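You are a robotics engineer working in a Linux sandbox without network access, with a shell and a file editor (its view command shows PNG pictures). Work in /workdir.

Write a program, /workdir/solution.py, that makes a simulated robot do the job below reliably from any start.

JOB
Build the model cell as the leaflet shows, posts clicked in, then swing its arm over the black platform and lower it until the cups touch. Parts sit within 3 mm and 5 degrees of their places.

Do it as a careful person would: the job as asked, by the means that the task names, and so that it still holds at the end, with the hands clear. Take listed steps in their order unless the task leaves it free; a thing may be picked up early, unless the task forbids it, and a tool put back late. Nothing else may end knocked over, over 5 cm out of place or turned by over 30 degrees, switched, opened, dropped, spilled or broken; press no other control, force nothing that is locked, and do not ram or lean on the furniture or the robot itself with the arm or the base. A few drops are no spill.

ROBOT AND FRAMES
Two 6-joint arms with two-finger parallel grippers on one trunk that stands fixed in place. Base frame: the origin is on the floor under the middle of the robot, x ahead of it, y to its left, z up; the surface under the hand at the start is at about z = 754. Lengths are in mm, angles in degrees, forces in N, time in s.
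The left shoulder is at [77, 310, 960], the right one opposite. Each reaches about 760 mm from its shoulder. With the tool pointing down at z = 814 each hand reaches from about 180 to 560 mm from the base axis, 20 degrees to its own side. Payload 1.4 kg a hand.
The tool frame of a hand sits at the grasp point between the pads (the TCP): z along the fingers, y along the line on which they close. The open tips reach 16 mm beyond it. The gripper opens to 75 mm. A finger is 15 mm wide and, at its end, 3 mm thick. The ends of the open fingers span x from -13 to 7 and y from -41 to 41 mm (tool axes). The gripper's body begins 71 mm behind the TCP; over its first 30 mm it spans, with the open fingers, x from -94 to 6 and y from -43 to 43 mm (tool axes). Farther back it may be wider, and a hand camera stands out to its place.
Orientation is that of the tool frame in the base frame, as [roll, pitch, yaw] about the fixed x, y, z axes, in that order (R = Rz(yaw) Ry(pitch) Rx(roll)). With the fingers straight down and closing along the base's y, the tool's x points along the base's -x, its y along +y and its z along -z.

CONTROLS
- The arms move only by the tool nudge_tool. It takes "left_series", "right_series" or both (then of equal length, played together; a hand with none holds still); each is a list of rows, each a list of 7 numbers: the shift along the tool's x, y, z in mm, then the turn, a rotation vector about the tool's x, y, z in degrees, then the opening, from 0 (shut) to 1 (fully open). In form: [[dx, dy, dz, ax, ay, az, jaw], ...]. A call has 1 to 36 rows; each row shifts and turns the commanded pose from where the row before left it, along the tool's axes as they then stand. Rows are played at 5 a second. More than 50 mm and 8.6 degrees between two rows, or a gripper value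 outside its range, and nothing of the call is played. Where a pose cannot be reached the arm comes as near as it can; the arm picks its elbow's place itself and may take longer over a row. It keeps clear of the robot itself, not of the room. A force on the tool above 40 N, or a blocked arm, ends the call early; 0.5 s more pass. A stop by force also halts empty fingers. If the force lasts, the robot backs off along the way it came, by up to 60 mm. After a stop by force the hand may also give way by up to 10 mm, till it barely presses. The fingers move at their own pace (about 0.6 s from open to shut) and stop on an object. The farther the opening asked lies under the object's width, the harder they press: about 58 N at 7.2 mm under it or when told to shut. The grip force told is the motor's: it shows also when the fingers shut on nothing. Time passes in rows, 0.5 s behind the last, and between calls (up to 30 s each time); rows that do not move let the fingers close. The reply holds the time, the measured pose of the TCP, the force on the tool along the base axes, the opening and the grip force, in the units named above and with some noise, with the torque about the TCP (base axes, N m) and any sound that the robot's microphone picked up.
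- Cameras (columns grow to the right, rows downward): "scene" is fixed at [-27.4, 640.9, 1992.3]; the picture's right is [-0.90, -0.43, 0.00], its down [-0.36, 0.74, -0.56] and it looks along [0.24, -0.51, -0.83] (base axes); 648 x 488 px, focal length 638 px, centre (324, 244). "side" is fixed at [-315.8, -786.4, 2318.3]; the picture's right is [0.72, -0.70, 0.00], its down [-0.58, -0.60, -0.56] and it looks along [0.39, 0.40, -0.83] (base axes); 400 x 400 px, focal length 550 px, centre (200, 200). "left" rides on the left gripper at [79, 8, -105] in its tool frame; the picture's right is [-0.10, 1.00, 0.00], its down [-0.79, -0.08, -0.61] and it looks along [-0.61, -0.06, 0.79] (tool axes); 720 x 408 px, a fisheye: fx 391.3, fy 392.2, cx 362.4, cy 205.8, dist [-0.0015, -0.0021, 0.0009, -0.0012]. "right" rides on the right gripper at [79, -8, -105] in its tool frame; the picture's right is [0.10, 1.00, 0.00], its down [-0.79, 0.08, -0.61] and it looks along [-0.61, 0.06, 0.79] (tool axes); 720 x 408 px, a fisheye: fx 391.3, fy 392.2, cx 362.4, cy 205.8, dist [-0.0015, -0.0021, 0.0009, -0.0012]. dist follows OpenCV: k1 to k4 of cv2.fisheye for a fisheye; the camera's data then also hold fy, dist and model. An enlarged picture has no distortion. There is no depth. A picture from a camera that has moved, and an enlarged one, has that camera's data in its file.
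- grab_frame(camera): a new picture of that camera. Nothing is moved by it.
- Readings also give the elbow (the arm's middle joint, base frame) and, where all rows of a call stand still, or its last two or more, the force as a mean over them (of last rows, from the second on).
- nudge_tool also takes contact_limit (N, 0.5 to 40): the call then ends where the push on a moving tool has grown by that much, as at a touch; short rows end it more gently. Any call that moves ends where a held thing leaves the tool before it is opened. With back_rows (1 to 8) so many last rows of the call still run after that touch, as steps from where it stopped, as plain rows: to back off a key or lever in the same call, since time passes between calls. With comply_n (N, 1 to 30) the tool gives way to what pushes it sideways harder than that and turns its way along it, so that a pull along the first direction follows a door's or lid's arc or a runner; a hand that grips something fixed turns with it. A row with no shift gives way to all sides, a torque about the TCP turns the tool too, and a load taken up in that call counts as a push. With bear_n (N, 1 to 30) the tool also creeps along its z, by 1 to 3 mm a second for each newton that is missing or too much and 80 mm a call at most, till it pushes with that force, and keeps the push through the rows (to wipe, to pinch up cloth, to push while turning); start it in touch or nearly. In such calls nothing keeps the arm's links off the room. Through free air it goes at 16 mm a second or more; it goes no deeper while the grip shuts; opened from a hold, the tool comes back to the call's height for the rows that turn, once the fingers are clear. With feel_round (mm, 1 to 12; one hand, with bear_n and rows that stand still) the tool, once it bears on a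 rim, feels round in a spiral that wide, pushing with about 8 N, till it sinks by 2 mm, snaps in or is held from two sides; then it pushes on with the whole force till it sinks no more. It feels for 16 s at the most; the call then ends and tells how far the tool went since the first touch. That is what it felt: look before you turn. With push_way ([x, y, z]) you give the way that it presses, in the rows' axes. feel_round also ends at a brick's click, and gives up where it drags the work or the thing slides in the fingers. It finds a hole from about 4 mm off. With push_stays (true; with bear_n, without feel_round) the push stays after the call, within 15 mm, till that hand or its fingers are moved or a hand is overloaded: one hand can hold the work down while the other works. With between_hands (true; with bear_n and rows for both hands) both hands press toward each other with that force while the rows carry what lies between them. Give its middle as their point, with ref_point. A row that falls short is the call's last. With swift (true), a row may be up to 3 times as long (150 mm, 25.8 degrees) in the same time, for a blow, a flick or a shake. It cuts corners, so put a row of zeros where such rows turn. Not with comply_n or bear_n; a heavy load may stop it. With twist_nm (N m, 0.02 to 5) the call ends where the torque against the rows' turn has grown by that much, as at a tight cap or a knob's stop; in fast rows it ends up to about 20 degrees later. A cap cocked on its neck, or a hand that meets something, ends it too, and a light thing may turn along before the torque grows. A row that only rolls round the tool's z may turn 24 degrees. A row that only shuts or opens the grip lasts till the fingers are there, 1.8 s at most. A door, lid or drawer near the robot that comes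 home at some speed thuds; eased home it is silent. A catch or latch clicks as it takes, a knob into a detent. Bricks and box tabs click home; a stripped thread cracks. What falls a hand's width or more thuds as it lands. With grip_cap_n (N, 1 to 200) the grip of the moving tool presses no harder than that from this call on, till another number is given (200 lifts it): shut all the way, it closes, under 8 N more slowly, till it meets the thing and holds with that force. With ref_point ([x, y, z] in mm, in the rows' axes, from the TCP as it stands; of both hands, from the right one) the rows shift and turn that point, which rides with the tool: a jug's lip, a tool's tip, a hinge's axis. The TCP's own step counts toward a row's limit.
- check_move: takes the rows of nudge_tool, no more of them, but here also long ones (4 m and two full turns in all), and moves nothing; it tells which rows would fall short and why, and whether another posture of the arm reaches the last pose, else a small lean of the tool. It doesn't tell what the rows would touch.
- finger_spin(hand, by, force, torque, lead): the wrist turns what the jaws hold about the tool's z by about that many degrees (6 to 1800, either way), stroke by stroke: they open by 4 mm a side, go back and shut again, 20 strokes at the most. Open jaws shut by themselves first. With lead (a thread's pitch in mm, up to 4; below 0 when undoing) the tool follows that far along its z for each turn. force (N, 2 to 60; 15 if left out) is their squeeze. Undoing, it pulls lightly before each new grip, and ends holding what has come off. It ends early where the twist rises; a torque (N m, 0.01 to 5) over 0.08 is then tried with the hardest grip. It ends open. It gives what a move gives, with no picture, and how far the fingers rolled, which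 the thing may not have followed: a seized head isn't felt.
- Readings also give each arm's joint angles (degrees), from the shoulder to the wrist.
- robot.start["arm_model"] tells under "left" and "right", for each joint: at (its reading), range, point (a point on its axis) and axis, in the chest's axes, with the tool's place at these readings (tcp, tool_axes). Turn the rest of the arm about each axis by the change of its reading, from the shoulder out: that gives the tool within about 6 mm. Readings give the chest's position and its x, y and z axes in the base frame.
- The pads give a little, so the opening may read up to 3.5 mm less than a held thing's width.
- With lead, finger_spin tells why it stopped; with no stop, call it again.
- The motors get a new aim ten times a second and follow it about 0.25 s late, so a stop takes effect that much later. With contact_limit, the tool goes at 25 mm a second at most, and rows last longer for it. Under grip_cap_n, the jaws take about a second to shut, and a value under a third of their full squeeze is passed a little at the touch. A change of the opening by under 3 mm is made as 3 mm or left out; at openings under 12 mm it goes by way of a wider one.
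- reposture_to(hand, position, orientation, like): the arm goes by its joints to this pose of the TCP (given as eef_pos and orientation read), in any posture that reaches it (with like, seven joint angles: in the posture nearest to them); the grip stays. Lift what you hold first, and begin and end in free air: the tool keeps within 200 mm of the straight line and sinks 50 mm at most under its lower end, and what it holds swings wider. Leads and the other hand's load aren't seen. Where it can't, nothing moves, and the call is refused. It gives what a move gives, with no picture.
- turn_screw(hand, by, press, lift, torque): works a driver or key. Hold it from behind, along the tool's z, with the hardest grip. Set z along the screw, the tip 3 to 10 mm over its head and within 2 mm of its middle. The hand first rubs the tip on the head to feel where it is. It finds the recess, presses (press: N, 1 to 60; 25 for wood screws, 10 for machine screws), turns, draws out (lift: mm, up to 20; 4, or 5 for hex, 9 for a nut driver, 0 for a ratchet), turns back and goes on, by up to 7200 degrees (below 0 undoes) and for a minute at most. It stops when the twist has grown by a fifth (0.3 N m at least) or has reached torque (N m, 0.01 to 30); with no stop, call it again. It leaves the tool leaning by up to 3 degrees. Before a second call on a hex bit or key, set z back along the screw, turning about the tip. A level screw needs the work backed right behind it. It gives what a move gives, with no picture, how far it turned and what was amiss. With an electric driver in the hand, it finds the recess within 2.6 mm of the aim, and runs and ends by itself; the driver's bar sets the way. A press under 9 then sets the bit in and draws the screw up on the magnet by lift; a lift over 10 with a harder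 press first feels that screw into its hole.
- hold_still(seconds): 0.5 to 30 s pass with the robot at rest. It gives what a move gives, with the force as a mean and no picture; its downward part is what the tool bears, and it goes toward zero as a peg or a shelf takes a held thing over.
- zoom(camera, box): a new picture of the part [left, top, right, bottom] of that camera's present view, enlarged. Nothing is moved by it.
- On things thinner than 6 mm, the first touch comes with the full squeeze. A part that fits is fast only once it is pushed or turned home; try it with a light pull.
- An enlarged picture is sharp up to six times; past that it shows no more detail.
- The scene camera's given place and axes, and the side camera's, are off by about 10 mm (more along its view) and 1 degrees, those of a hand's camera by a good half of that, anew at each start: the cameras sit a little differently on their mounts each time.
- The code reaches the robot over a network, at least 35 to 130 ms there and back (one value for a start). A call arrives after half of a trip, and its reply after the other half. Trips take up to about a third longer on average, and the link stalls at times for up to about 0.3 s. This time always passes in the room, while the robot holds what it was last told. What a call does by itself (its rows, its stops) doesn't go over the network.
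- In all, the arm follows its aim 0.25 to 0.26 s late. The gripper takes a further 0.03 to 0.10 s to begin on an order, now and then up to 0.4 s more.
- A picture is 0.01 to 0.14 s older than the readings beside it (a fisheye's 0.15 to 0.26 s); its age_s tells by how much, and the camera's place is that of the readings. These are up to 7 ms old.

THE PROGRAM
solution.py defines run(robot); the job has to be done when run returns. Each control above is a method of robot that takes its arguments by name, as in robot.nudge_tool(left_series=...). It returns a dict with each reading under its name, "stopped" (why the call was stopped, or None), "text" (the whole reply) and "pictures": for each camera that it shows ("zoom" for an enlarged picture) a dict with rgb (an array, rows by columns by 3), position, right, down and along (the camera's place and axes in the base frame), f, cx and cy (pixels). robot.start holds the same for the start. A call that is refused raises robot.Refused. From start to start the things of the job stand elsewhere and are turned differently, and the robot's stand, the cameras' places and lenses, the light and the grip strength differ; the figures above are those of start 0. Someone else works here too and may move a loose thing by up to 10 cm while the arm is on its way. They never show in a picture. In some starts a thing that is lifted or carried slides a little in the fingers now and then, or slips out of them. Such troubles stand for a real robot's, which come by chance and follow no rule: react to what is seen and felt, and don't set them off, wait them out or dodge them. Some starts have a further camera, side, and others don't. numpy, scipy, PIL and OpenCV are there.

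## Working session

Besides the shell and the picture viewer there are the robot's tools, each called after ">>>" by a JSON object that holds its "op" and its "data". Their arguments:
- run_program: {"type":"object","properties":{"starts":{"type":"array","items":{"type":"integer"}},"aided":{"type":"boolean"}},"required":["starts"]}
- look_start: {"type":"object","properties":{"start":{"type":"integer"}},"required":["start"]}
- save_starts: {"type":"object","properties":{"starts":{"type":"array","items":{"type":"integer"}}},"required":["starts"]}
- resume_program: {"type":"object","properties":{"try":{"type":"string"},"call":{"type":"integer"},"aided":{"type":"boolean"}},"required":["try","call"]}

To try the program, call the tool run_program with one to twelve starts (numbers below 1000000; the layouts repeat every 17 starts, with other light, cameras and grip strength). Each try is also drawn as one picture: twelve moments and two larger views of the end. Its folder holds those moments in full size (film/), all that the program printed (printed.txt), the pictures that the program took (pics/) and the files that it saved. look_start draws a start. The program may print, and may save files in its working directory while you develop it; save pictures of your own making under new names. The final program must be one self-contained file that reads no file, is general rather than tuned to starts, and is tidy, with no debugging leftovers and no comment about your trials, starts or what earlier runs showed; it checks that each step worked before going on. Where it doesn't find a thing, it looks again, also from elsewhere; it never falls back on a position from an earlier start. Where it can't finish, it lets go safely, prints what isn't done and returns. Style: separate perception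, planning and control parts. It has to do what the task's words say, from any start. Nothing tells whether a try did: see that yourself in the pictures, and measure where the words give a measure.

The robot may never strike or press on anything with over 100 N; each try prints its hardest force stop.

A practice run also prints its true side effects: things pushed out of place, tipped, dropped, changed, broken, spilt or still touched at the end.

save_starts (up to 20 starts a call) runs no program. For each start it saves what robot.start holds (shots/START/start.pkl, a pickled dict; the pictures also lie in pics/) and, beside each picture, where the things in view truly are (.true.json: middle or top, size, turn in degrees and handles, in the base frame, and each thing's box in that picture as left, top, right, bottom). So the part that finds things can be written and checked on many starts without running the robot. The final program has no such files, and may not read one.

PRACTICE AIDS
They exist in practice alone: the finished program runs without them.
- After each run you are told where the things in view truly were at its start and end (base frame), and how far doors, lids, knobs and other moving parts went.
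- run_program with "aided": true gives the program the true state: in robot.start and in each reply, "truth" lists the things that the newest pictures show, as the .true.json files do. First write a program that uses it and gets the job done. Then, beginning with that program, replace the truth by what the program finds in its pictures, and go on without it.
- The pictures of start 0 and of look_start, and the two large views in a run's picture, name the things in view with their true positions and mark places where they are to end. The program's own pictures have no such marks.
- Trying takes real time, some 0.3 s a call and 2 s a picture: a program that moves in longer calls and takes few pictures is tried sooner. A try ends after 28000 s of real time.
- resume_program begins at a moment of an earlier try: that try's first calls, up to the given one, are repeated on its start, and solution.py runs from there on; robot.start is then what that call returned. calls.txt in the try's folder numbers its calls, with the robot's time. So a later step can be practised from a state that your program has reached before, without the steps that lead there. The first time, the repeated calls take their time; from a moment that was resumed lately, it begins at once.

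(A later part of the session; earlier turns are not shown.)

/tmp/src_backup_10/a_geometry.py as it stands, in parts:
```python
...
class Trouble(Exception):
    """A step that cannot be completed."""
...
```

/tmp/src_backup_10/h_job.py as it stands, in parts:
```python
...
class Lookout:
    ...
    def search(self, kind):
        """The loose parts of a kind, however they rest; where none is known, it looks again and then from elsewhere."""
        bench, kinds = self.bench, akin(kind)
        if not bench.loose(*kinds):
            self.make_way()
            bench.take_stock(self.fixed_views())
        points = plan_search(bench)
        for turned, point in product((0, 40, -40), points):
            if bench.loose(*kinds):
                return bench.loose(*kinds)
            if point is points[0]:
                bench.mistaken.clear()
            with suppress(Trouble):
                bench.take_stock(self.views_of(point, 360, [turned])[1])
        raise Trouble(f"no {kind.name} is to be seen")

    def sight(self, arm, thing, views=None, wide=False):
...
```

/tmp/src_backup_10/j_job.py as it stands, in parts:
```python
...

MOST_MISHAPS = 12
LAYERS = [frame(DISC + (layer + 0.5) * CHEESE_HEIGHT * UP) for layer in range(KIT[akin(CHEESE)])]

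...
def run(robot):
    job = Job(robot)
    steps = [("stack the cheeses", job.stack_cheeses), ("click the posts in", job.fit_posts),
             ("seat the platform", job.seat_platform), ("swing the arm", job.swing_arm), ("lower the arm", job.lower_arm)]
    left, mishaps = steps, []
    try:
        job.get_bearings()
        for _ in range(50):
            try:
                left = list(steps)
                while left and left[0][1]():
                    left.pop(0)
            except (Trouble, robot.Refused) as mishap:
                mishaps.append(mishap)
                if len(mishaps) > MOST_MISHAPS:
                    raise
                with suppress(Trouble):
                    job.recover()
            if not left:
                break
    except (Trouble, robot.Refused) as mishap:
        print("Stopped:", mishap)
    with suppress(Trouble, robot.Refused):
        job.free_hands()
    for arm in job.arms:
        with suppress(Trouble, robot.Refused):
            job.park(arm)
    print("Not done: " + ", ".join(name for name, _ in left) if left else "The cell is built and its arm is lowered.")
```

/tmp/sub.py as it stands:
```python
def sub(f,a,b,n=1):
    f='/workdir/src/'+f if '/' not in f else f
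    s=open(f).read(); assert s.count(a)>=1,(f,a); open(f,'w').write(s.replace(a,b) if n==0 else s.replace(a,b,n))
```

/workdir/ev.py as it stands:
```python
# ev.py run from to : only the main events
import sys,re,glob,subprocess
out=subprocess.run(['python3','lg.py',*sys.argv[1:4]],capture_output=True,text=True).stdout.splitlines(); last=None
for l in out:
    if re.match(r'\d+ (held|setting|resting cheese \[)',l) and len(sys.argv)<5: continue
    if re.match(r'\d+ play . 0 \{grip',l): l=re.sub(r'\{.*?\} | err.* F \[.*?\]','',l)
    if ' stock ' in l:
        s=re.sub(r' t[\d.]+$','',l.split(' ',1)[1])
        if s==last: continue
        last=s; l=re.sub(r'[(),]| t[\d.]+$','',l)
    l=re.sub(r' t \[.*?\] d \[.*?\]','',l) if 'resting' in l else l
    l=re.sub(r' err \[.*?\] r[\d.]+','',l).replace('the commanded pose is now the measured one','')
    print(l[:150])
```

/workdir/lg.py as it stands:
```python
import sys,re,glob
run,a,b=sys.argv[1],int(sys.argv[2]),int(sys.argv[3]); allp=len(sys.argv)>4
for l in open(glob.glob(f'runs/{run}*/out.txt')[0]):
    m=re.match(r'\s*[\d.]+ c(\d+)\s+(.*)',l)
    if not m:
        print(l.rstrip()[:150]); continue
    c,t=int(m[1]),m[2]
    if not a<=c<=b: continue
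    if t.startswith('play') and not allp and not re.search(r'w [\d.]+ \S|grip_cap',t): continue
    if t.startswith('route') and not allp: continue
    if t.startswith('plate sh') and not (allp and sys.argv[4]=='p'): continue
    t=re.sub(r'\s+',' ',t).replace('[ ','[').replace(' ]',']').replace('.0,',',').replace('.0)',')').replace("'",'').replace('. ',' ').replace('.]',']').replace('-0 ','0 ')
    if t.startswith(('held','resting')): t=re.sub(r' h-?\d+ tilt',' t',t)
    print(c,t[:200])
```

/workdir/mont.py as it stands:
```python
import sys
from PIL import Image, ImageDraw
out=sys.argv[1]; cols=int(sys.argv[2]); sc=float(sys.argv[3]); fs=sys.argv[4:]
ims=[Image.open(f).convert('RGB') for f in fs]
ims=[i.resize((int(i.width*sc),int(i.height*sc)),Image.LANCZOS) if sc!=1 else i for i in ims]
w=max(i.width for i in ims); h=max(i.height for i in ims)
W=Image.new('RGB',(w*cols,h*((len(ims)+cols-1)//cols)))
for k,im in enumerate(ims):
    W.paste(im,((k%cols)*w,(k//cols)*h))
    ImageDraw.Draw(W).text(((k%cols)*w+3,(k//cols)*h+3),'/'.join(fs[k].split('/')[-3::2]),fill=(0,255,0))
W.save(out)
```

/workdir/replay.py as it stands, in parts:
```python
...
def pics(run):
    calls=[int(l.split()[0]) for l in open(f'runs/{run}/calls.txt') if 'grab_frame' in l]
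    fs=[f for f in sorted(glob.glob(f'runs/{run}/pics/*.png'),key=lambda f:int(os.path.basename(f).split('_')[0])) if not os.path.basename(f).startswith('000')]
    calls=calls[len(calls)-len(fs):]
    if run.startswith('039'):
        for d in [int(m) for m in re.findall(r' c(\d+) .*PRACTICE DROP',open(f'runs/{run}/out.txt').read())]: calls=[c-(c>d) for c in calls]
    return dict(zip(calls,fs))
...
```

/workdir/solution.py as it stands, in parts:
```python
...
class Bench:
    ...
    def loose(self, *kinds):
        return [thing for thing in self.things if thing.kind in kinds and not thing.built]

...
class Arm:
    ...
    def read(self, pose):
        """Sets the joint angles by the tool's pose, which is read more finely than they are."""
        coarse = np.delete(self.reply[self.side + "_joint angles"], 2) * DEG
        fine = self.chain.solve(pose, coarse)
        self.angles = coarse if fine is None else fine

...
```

>>> {"op": "run_program", "data": {"starts": [68,85,102], "aided": true}}

```text
start 68: the program ran to its end; ended at 1139 s after 460 calls; force stops 0; side effects: none; picture: runs/042_start68/film.png
truly, at the start (base frame, mm): model platform middle [381.0, -465.0, 749.0], turned -178.0 degrees; model cheese middle [195.0, -236.0, 755.0], turned -136.0 degrees; model cheese middle [277.0, 269.0, 755.0], turned 27.0 degrees; model cheese middle [344.0, 83.0, 755.0], turned 153.0 degrees; magazine post middle [440.0, 168.0, 808.0], turned -90.0 degrees; magazine post middle [440.0, 120.0, 808.0], turned -90.0 degrees; magazine post middle [440.0, 72.0, 808.0], turned -90.0 degrees; model arm middle [408.0, -196.0, 907.0], turned to 35.0 degrees (shut -6.0, open 40.0); model arm turret middle [396.0, -165.0, 803.0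], turned to 70.0 degrees (shut -25.0, open 85.0)
truly, at the end (base frame, mm): model platform middle [381.0, -465.0, 749.0], turned -178.0 degrees; model cheese middle [320.0, -55.0, 799.0], turned -61.0 degrees; model cheese middle [320.0, -57.0, 829.0], turned 102.0 degrees; model cheese middle [320.0, -55.0, 769.0], turned 113.0 degrees; magazine post middle [303.0, -26.0, 809.0], turned -154.0 degrees; magazine post middle [353.0, -55.0, 809.0], turned -165.0 degrees; model arm middle [408.0, -196.0, 907.0], turned to 35.0 degrees (shut -6.0, open 40.0)
truly, parts that move: model arm turns from -6 (shut) to 40 (open) degrees: 35 at the start, 35 to 35 on the way, 35 at the end; model arm turret turns from -25 (shut) to 85 (open) degrees: 70 at the start, 70 to 70 on the way, 70 at the end
c131 the left arm did not get through its move
c191 the right arm did not get through its move
c365 the right arm did not get through its move
CRASH RuntimeError('dev cap')

start 85: the program ran to its end; ended at 524 s after 254 calls; force stops 0; side effects: none; picture: runs/042_start85/film.png
truly, at the start (base frame, mm): model platform middle [381.0, -465.0, 749.0], turned -178.0 degrees; model cheese middle [195.0, -236.0, 755.0], turned -136.0 degrees; model cheese middle [277.0, 269.0, 755.0], turned 27.0 degrees; model cheese middle [344.0, 83.0, 755.0], turned 153.0 degrees; magazine post middle [440.0, 168.0, 808.0], turned -90.0 degrees; magazine post middle [440.0, 120.0, 808.0], turned -90.0 degrees; magazine post middle [440.0, 72.0, 808.0], turned -90.0 degrees; model arm middle [408.0, -196.0, 907.0], turned to 35.0 degrees (shut -6.0, open 40.0); model arm turret middle [396.0, -165.0, 803.0], turned to 70.0 degrees (shut -25.0, open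 85.0); model cell leaflet middle [707.0, -275.0, 873.0], turned -93.0 degrees
truly, at the end (base frame, mm): model platform middle [303.0, -293.0, 763.0], turned -128.0 degrees; model cheese middle [320.0, -56.0, 799.0], turned -46.0 degrees; model cheese middle [320.0, -55.0, 829.0], turned 88.0 degrees; model cheese middle [320.0, -55.0, 769.0], turned 139.0 degrees; magazine post middle [303.0, -84.0, 809.0], turned -31.0 degrees; magazine post middle [303.0, -26.0, 809.0], turned -74.0 degrees; magazine post middle [353.0, -55.0, 809.0], turned -165.0 degrees; model arm middle [349.0, -233.0, 884.0], turned to -0.1 degrees (shut -6.0, open 40.0); model arm turret middle [404.0, -173.0, 803.0], turned to -0.1 degrees (shut -25.0, open 85.0)
truly, parts that move: model arm turns from -6 (shut) to 40 (open) degrees: 35 at the start, -0.1 to 35.7 on the way, -0.1 at the end; model arm turret turns from -25 (shut) to 85 (open) degrees: 70 at the start, -0.7 to 70.4 on the way, -0.1 at the end
The cell is built and its arm is lowered.

start 102: the program ran to its end; ended at 507 s after 252 calls; force stops 0; side effects: none; picture: runs/042_start102/film.png
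truly, at the start (base frame, mm): model platform middle [381.0, -465.0, 749.0], turned -178.0 degrees; model cheese middle [195.0, -236.0, 755.0], turned -136.0 degrees; model cheese middle [277.0, 269.0, 755.0], turned 27.0 degrees; model cheese middle [344.0, 83.0, 755.0], turned 153.0 degrees; magazine post middle [440.0, 168.0, 808.0], turned -90.0 degrees; magazine post middle [440.0, 120.0, 808.0], turned -90.0 degrees; magazine post middle [440.0, 72.0, 808.0], turned -90.0 degrees; model arm middle [408.0, -196.0, 907.0], turned to 35.0 degrees (shut -6.0, open 40.0); model arm turret middle [396.0, -165.0, 803.0], turned to 70.0 degrees (shut -25.0, open 85.0)
truly, at the end (base frame, mm): model platform middle [302.0, -293.0, 763.0], turned -128.0 degrees; model cheese middle [319.0, -54.0, 799.0], turned -61.0 degrees; model cheese middle [320.0, -54.0, 829.0], turned 27.0 degrees; model cheese middle [321.0, -55.0, 769.0], turned 108.0 degrees; magazine post middle [303.0, -84.0, 809.0], turned 28.0 degrees; magazine post middle [303.0, -26.0, 809.0], turned -75.0 degrees; magazine post middle [353.0, -55.0, 809.0], turned -136.0 degrees; model arm middle [349.0, -233.0, 884.0], turned to -0.1 degrees (shut -6.0, open 40.0); model arm turret middle [404.0, -173.0, 803.0], turned to -0.4 degrees (shut -25.0, open 85.0)
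truly, parts that move: model arm turns from -6 (shut) to 40 (open) degrees: 35 at the start, -0.1 to 35.5 on the way, -0.1 at the end; model arm turret turns from -25 (shut) to 85 (open) degrees: 70 at the start, -0.4 to 70.5 on the way, -0.4 at the end
The cell is built and its arm is lowered.
```

```bash
cd /workdir; python3 ev.py 042_start68 100 460 | grep -v "plate None" | cut -c1-190 | head -90
```

```text
118 play l 2 p[-37.8 123.4 109.8] h-150 l10 F [1 -1 21] w 10.9 heard: snap
122 plan post [44 297 0] (316, left, 10, -90, 32) t2.7
124 resting post [45.3 295.1 0.5] *0.88/78 0.88/78 TRUE [45 295 0] -90.0
124 stock [po 40 341 po 45 295 pl -16 -291]
126 resting post [45.5 294.9 0.8] 0.86/93 *0.79/70 TRUE [45 295 0] -90.0
129 play l 0 p[44.8 300.4 110.7] h-90 l10 w 10.8
131 play l 9 p[-71 191.9 152.6] h-82 l11 F [1 0 0] w 0.0 stopped in row 7 (left hand): the held thing left the tool; 
131 TROUBLE Halted the left arm did not get through its move
135 stock [po 40 341 pl -16 -291]
140 resting cheese False 1.00/5 TRUE [-75 120 45] -61.0
143 plan post [40 341 0] (323, left, 10, -15, 32) t1.7
145 resting post [44.8 342.9 0.3] *1.00/110 1.00/110 0.41/44 TRUE [45 343 0] -90.0
145 stock [po 45 343 pl -16 -291]
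147 resting post [44.7 343.1 0.6] *1.00/110 TRUE [45 343 0] -90.0
149 play l 0 p[39.9 345 112.7] h-15 l10 w 10.9
168 play l 2 p[-93.9 155 112.8] h-75 l9 F [-1 0 24] w 10.8 heard: snap
175 stock [pl -16 -291]
191 play r 14 p[-256.6 -204.9 212.2] h37 l5 F [-1 1 -1] w 74.9 right hand out of reach, approached as far as the arm can: row 13 (row 13: the arm woul
191 TROUBLE Halted the right arm did not get through its move
342 stock [pl -16 -291 ly 67 327]
346 resting lying_post False 0.06/12 TRUE [-42 120 1] -165.0
349 stock [pl -16 -291]
365 play r 14 p[-256.7 -205.6 212.8] h36 l5 F [1 -1 1] w 74.9 right hand out of reach, approached as far as the arm can: row 13 (row 13: the arm would
365 TROUBLE Halted the right arm did not get through its move
```

View /workdir/runs/042_start68/film.png

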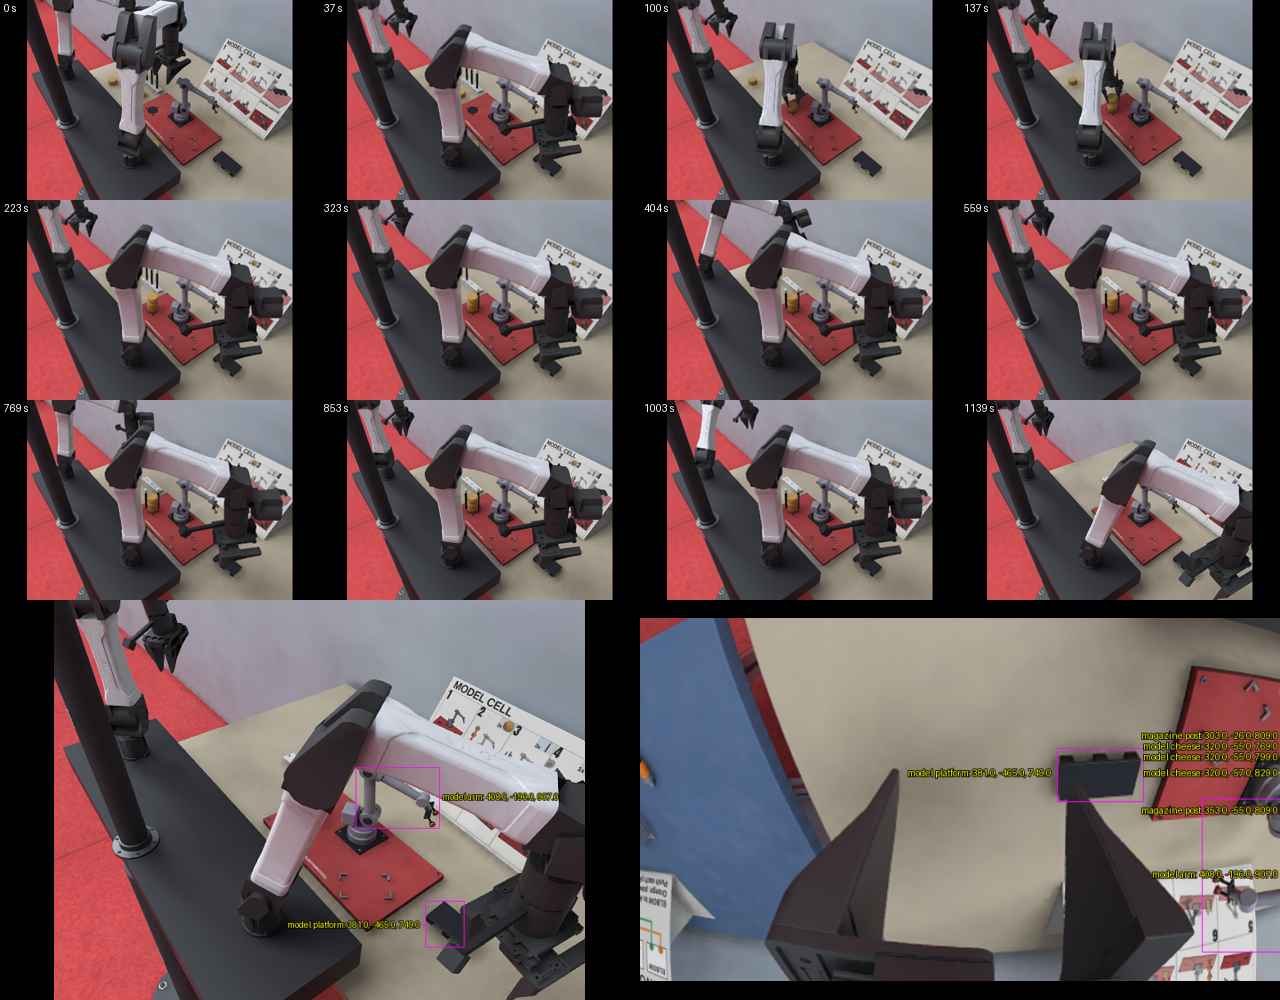

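```bash
cd /workdir && python3 lg.py 042_start68 129 142 a | cut -c1-200; python3 - <<'EOF'
from replay import *
P=pics('042_start68')
import subprocess
fs=[P[c] for c in sorted(P) if 132<=c<=143][:6]
print(fs)
subprocess.run(['python3','mont.py','v/a.png','2','1',*fs])
EOF
```

```text
129 play l 0 {grip_cap_n: 200} p[44.8 300.4 110.7] h-90 l10 err [-1 0.2 1.7] r0.2 F [-1 1 0] w 10.8
130 play l 5 p[42.8 300.2 145.6] h-90 l10 err [-2 -0.3 -4.9] r0.5 F [1 1 0] w 10.8
130 route 3 clear 26..13 q [53 29 86 58 87 -23] t0.4
131 play l 9 p[-71 191.9 152.6] h-82 l11 err [0 0 0] r0.0 F [1 0 0] w 0.0 stopped in row 7 (left hand): the held thing left the tool; the commanded pose is now the measured one
131 TROUBLE Halted the left arm did not get through its move
131 route 2 clear 63..125 q [42 18 95 66 88 -36] t0.0
132 play l 4 p[-91.5 268.1 171.4] h-77 l5 err [-1.4 -2 -2.1] r0.4 F [1 -1 -0] w 0.0
133 route 2 clear 123..94 q [50 18 95 66 93 32] t0.0
134 play l 11 p[-148.4 215.7 172.6] h-16 l5 err [-0.2 1.1 -0.9] r0.3 F [1 0 -0] w 0.0
135 stock [(po, 40, 341), (pl, -16, -291)] t3.9
135 route 2 clear 93..82 q [-44 0 108 65 90 -10] t0.0
136 play l 16 p[-154.7 670.7 209.6] h35 l11 err [0.1 1.5 -1.4] r0.4 F [0 1 0] w 0.0
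136 route 4 clear 83..66 q [54 4 117 48 104 51] t0.1
137 play r 24 p[-155.1 115.2 155] h3 l20 err [-1.2 -0.9 4.2] r0.5 F [0 0 1] w 74.9
138 route 2 clear 66..46 q [48 33 75 81 94 -34] t0.0
139 play r 14 p[-79.3 105.1 177] h83 l-10 err [-2.4 0.4 0.9] r0.2 F [1 2 1] w 74.9
140 resting cheese [-75.3 117.7 74.7] t [0 0] d [0 0 0 -0.3 -2.3 -0.3] *0.89/164 TRUE [-75 118 75] 102.0
140 resting cheese [-74.1 120.4 15.3] t [0 0] d [0 0 0 0.9 0.4 0.3] *1.00/89 TRUE [-75 120 15] 113.0
140 resting cheese False t [0 0] d [0 0 0 -0.9 -0.6 -0] 1.00/5 TRUE [-75 120 45] -61.0
140 resting cheese [-75.3 117.7 74.7] t [0 0] d [0 0 0 0 0 -0] *0.89/164 TRUE [-75 118 75] 102.0
140 stock [(po, 40, 341), (pl, -16, -291)] t4.0
140 route 4 clear 47..82 q [-45 -1 108 63 88 -8] t1.6
141 play r 25 p[-147.8 -314.1 210.8] h-35 l11 err [-0.5 0.2 0.9] r0.5 F [0 1 0] w 74.9
['runs/042_start68/pics/157_left.png', 'runs/042_start68/pics/159_left.png', 'runs/042_start68/pics/163_right.png', 'runs/042_start68/pics/165_right.png', 'runs/042_start68/pics/168_scene.png', 'runs/042_start68/pics/169_side.png']
```

View /workdir/v/a.png

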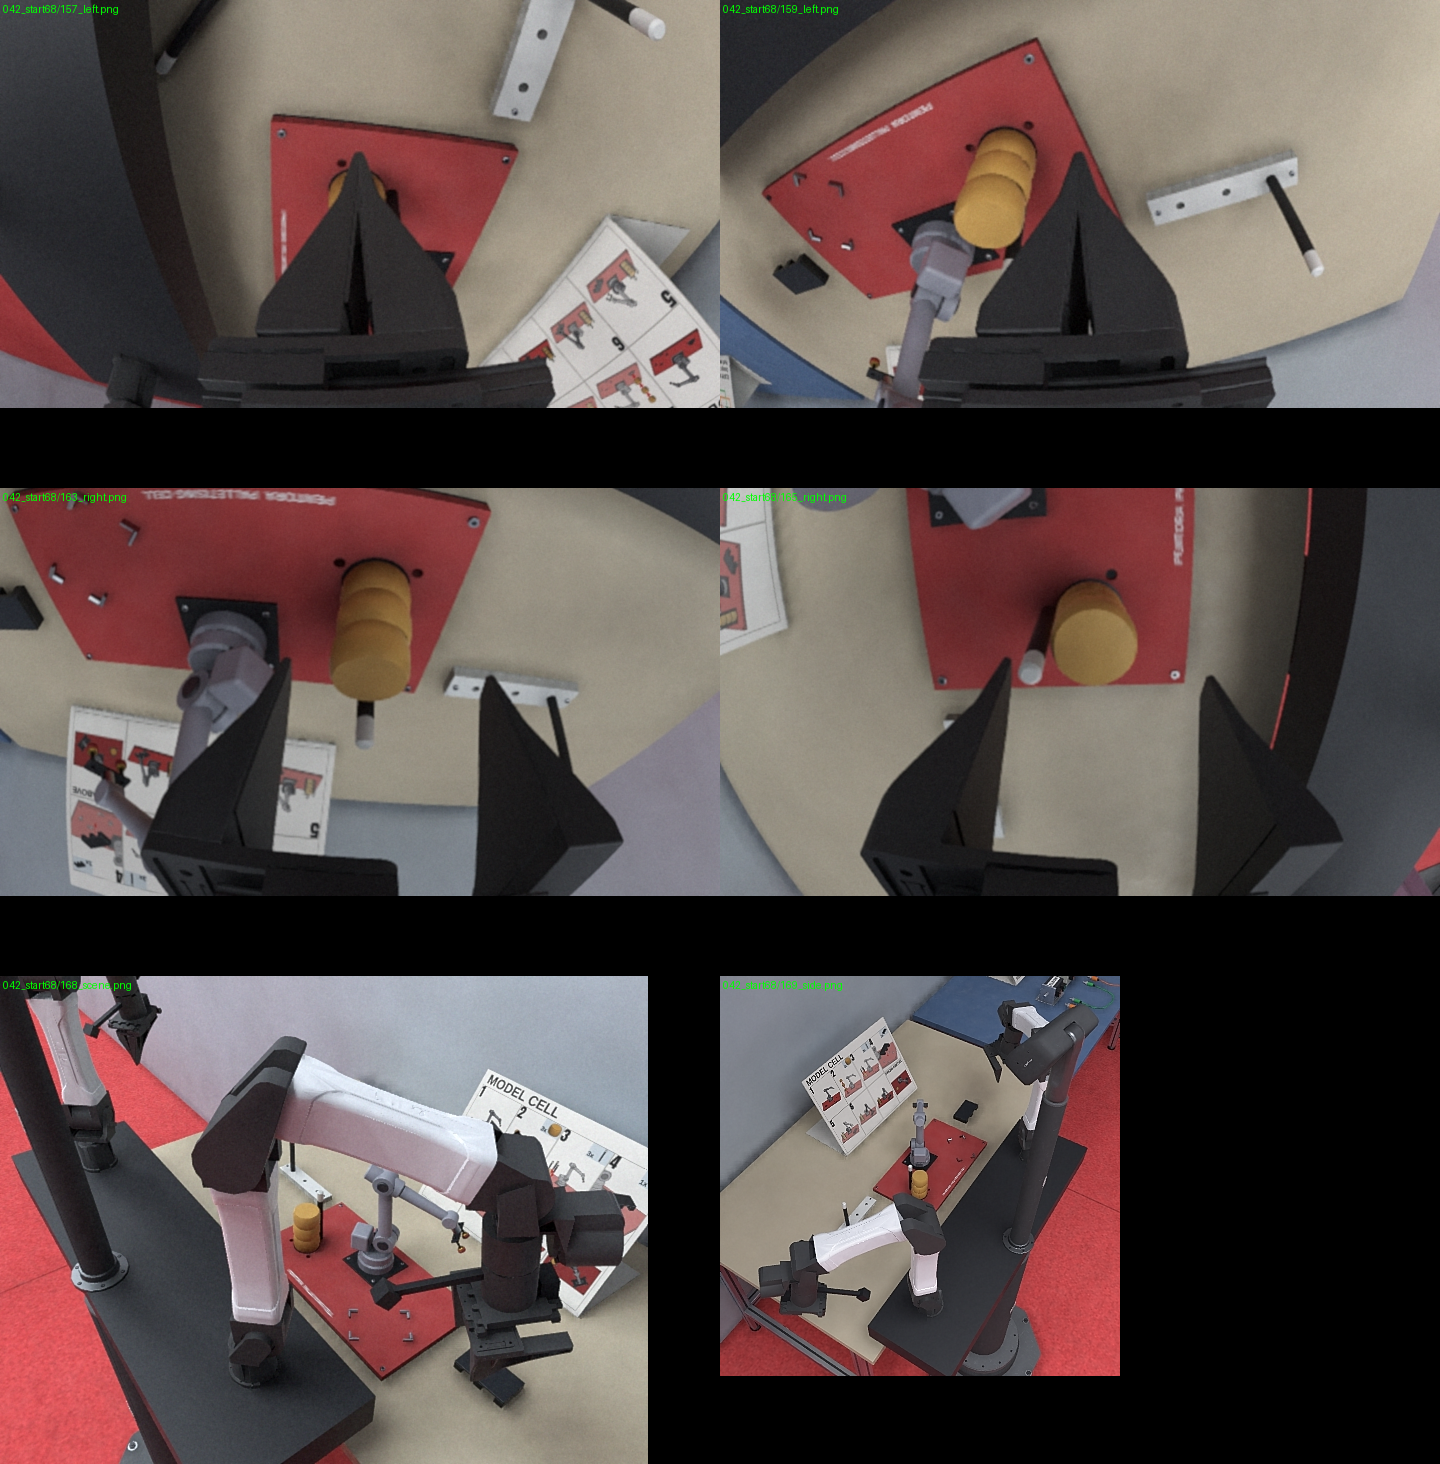

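```bash
cd /workdir && sed -n 1,60p src/a_geometry.py; grep -n "class Trouble" -A4 src/*.py
```

```text
"""Builds the model cell: cheeses on the disc, posts round them, platform in its corners, arm swung and lowered.

Lengths are in mm. Places are given in the cell's frame: its origin lies on the red plate under the
turret's axis, z points up, and the disc lies towards -x and +y. The arms' readings are some degrees
off, so every picture of the plate also calibrates the arm that carries the camera.
"""
import re
from collections import namedtuple
from contextlib import suppress
from copy import copy
from dataclasses import dataclass, replace
from functools import cached_property
from itertools import product

import cv2
import numpy as np
from scipy.sparse.csgraph import dijkstra
from scipy.spatial.transform import Rotation


class Trouble(Exception):
    """A step that cannot be completed."""


# ---------------------------------------------------------------------------------------------
# Geometry
# ---------------------------------------------------------------------------------------------

UP = np.array([0.0, 0.0, 1.0])
DEG = np.pi / 180


def vec(*values):
    return np.array(values, float)


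def norm(v):
    return float(np.linalg.norm(v))


def unit(v):
    return v / np.maximum(np.linalg.norm(v, axis=-1, keepdims=True), 1e-12)


def level(heading):
    """The horizontal unit vector at a heading in degrees."""
    return vec(np.cos(heading * DEG), np.sin(heading * DEG), 0)


def heading_of(v):
    return float(np.arctan2(v[1], v[0]) / DEG)


def wrap(angle, period=360.0):
    return (angle + period / 2) % period - period / 2


def ramp(x, zero, one):
    return np.clip((x - zero) / (one - zero), 0, 1)

src/a_geometry.py:21:class Trouble(Exception):
src/a_geometry.py-22-    """A step that cannot be completed."""
src/a_geometry.py-23-
src/a_geometry.py-24-
src/a_geometry.py-25-# ---------------------------------------------------------------------------------------------
```

```bash
cd /workdir && python3 - <<'EOF'
from sub import sub
sub('a_geometry.py', '''    """A step that cannot be completed."""
''', '''    """A step that cannot be completed."""


class Missing(Trouble):
    """A part that a search of the whole table did not find."""
''')
sub('h_job.py', """            if bench.loose(*kinds):
                return bench.loose(*kinds)
            if point""", """            if bench.loose(*kinds):
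                break
            if point""")
sub('h_job.py', """        raise Trouble(f"no {kind.name} is to be seen")
""", """        if not bench.loose(*kinds):
            raise Missing(f"no {kind.name} is to be seen")
        return bench.loose(*kinds)
""")
sub('j_job.py', "MOST_MISHAPS = 12\n", "MOST_MISHAPS, MOST_SEARCHES = 12, 2\n")
sub('j_job.py', "                if len(mishaps) > MOST_MISHAPS:\n", "                if len(mishaps) > MOST_MISHAPS or sum(isinstance(past, Missing) for past in mishaps) == MOST_SEARCHES:\n")
EOF
./build.sh final; python3 - <<'EOF'
import ast,re,collections
s=open('/workdir/solution.py').read(); t=ast.parse(s)
words=collections.Counter(re.findall(r'[A-Za-z_]\w*',s))
defs=[]
for n in ast.walk(t):
    if isinstance(n,(ast.FunctionDef,ast.ClassDef)): defs.append(n.name)
    if isinstance(n,ast.Attribute) and isinstance(n.ctx,ast.Store): defs.append(n.attr)
    if isinstance(n,ast.alias): defs.append(n.asname or n.name)
for n in t.body:
    if isinstance(n,ast.Assign):
        defs+=[x.id for tg in n.targets for x in ast.walk(tg) if isinstance(x,ast.Name)]
print('unused',[d for d in set(defs) if words[d]<2])
loads={n.attr for n in ast.walk(t) if isinstance(n,ast.Attribute) and isinstance(n.ctx,ast.Load)}
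print('stored only',{n.attr for n in ast.walk(t) if isinstance(n,ast.Attribute) and isinstance(n.ctx,ast.Store)}-loads)
print('methods never called',[m.name for c in t.body if isinstance(c,ast.ClassDef) for m in c.body if isinstance(m,ast.FunctionDef) and m.name not in loads and not m.name.startswith('__')])
for f in ast.walk(t):
    if isinstance(f,ast.FunctionDef):
        st={n.id for n in ast.walk(f) if isinstance(n,ast.Name) and isinstance(n.ctx,ast.Store)}|{a.arg for a in f.args.args}
        ld={n.id for n in ast.walk(f) if isinstance(n,ast.Name) and isinstance(n.ctx,ast.Load)}
        u=st-ld-{'_','self'}
        if u: print('local unused',f.name,u)
print(max(map(len,s.splitlines())), len(s.splitlines()), [w for w in ('open(','truth','start 0','run 0','trial','debug','TODO') if w in s])
EOF
```

```text
2362 solution.py
unused ['run', 'FINGER_REACH']
stored only set()
methods never called []
local unused grey_inside {'outer'}
134 2362 []
```

```bash
cd /workdir && sed -i '/^FINGER_REACH = /d' src/b_parts.py && ./build.sh final && cp solution.py /tmp/final_043.py && cp -r src /tmp/src_backup_11 && sed -n 62,200p src/a_geometry.py && sed -n 72,120p src/b_parts.py
```

```text
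2361 solution.py
def ramp(x, zero, one):
    return np.clip((x - zero) / (one - zero), 0, 1)


def turn(rotation_vector):
    return cv2.Rodrigues(np.asarray(rotation_vector, float))[0]


def turn_vector(rotation):
    return Rotation.from_matrix(rotation).as_rotvec()


def frame(position=(0, 0, 0), rotation=None):
    pose = np.eye(4)
    pose[:3, 3] = position
    if rotation is not None:
        pose[:3, :3] = rotation
    return pose


def upright(position, heading=0.0):
    return frame(position, turn(UP * heading * DEG))


def inverse(pose):
    return frame(-pose[:3, :3].T @ pose[:3, 3], pose[:3, :3].T)


def carry(pose, points):
    return np.asarray(points, float) @ pose[:3, :3].T + pose[:3, 3]


def nudged(pose, step):
    """The pose turned about its own origin by step[:3] and shifted by step[3:], in the outer axes."""
    return frame(pose[:3, 3] + step[3:], turn(step[:3]) @ pose[:3, :3])


def shifted(pose, shift):
    return frame(pose[:3, 3] + shift, pose[:3, :3])


def step_between(start, end):
    """The step with which nudged() takes start to end."""
    return np.r_[turn_vector(end[:3, :3] @ start[:3, :3].T), end[:3, 3] - start[:3, 3]]


def poses_between(start, end, shift, angle):
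    """Poses on the straight way, at most shift mm and angle degrees apart, without the start."""
    step = step_between(start, end)
    count = int(np.ceil(max(norm(step[3:]) / shift, norm(step[:3]) / (angle * DEG), 1e-9)))
    return [nudged(start, step * k / count) for k in range(1, count + 1)]


def ring(radius, height, count=72):
    angles = np.linspace(0, 2 * np.pi, count, endpoint=False)
    return np.c_[radius * np.cos(angles), radius * np.sin(angles), np.full(count, height)]


def box_corners(xs, ys, zs):
    return np.array(list(product(xs, ys, zs)), float)


def hand_pose(point, heading, lean):
    """A tool pose: fingers down, camera looking along the heading, fingertips leaning forward."""
    return frame(point, turn(UP * heading * DEG) @ turn([0, -lean * DEG, 0]) @ np.diag([-1.0, 1.0, -1.0]))


def spread(*sigmas):
    """The information matrix of independent values with these standard deviations."""
    return np.diag(1 / np.array(sigmas, float) ** 2)


def spread_about(point, axes, turns, shifts):
    """The information on a step of nudged() for a body that turns about a point (from its origin) and shifts along axes."""
    slopes = np.kron(np.eye(2), axes)
    slopes[3:, :3] = np.cross(axes.T, -point).T
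    return np.linalg.inv(slopes @ np.diag(np.r_[np.multiply(turns, DEG), shifts] ** 2) @ slopes.T)


# A box with these half sizes, grown all round by the radius.
Solid = namedtuple("Solid", "pose half radius")


def rod(start, end, radius):
    along = unit(end - start)
    across = np.linalg.svd(along[None])[2][1]
    axes = np.stack([across, np.cross(along, across), along], 1)
    return Solid(frame((start + end) / 2, axes), vec(0, 0, norm(end - start) / 2), radius)


def block(xs, ys, zs, radius=0.0):
    """A box with these bounds, its edges rounded by the radius."""
    low, high = np.array([xs, ys, zs], float).T
    return Solid(frame((low + high) / 2), (high - low) / 2 - radius, radius)


def hull_points(solid):
    """Points whose convex hull is the solid."""
    ball = np.vstack([ring(np.cos(angle), np.sin(angle), 8) for angle in (-1.2, -0.4, 0.4, 1.2)])
    return carry(solid.pose, (box_corners(*zip(-solid.half, solid.half))[:, None] + solid.radius * ball).reshape(-1, 3))


def placed_at(pose, solids):
    return [solid._replace(pose=pose @ solid.pose) for solid in solids]


class Obstacles:
    """Some solids, for asking what they are near to and what they hide."""

    def __init__(self, solids):
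        inverses = np.array([inverse(solid.pose) for solid in solids])
        self.rotations, self.shifts = inverses[:, :3, :3].reshape(-1, 3).T, inverses[:, :3, 3]
        self.halves = np.array([solid.half for solid in solids])
        self.radii = np.array([solid.radius for solid in solids])

    def local(self, points):
        return (points @ self.rotations).reshape(len(points), len(self.radii), 3) + self.shifts

    def gap(self, spheres):
        """The least distance to any of these spheres, given as rows of x, y, z and radius."""
        beyond = np.abs(self.local(spheres[:, :3])) - self.halves
        outside = np.maximum(beyond, 0)
        distances = np.sqrt(np.einsum("ijk,ijk->ij", outside, outside)) + np.minimum(beyond.max(-1), 0)
        return float((distances - self.radii - spheres[:, 3:]).min())

    def hide(self, points, eye):
        """Which of the points cannot be seen from the eye."""
        starts = self.local(points + 1.5 * unit(eye - points))
        ways = self.local(eye[None]) - starts + 1e-9
        bounds = np.sign(ways) * (self.halves + self.radii[:, None])
        enter, leave = ((-bounds - starts) / ways).max(-1), ((bounds - starts) / ways).min(-1)
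        return np.any((enter < leave) & (enter < 1) & (leave > 0), 1)


    """The room that the model takes; its forearm comes last."""
    on_turret = [block((-34, 34), (-34, 34), (0, 45), 15), rod(SHOULDER - 14 * SIDEWAYS, SHOULDER + 22 * SIDEWAYS, 25),
                 block((-58, -10), (-28, 28), (40, 98), 5)]
    bar = CUPS + vec(-8, 0, 12)
    on_arm = [rod(SHOULDER, ELBOW, 15), rod(ELBOW - 8 * SIDEWAYS, ELBOW + 8 * SIDEWAYS, 23),
              rod(ELBOW - 28 * FOREARM, ELBOW + 22 * FOREARM, 19), rod(WRIST, (WRIST + CUPS) / 2, 9),
              rod(bar - 20 * SIDEWAYS, bar + 20 * SIDEWAYS, 20), rod(WRIST - 6 * SIDEWAYS, WRIST + 6 * SIDEWAYS, 15),
              rod(ELBOW, WRIST, 12)]
    return placed_at(model_pose((setting[SWING], FIRST_SETTING[RISE])), on_turret) + placed_at(model_pose(setting), on_arm)


def leaflet_solid(pose):
    foot, top = LEAFLET_SLOPE
    slope = unit(top - foot)
    sheet = block((0, norm(top - foot)), (-LEAFLET_HALF, LEAFLET_HALF), (-40, 0))
    return placed_at(pose @ frame(foot, np.stack([slope, vec(0, 1, 0), np.cross(slope, (0, 1, 0))], 1)), [sheet])[0]


GROUND = [block((-1500, 1500), (-1500, 1500), (-300, TABLE_Z)), block(PLATE[:2], PLATE[2:], (-100, 0))]
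RACK = block((-20, 20), (-30, 30), (-40, 0))
# The beam and the pole of the robot's stand, from the middle of its chest.
BEAM_FRONT = 168.0
STAND = [block((-130, BEAM_FRONT), (-430, 430), (-167, -107)), rod(vec(-60, 0, -110), vec(-60, 0, 800), 45)]


def arm_solids(posture):
    """A whole arm, as an obstacle for the other."""
    tool, _, points = posture
    return [rod(points[0], points[2], 55), rod(points[2], points[3], 65), rod(points[4], carry(tool, (-40, 0, -40)), 70),
            rod(carry(tool, (0, 0, -120)), carry(tool, (87, 0, -115)), 26)]


def hand_spheres(width):
    """The hand with its fingers this far apart, as rows of x, y, z and radius in the tool's axes."""
    finger = [(x, thick / 2, z, thick / 2) for z, thick, xs in (
        (13, 5, (4, -4)), (2, 7, (3, -8, -19)), (-12, 9, (2, -15, -32)), (-25, 14, (0, -20, -45)),
        (-40, 19, (-2, -25, -50, -70)), (-55, 24, (-5, -30, -55, -85)), (-70, 24, (-5, -35))) for x in xs]
    spheres = [(x, sign * (y + width / 2), z, radius) for x, y, z, radius in finger for sign in (1, -1)]
    spheres += [(x, y, -86, 17) for x in (-10, -44, -78) for y in (-28, 0, 28)]
    spheres += [(x, y, -77, 8) for x in (0, -88) for y in (-37, 37)]
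    spheres += [(-44, 0, z, 31) for z in (-115, -145, -175, -205)] + [(-82, 0, -108, 17)]
    spheres += [(87, 0, -115, 26), (55, 0, -121, 11), (30, 0, -124, 11), (5, 0, -127, 11)]
    return np.array(spheres, float)
```

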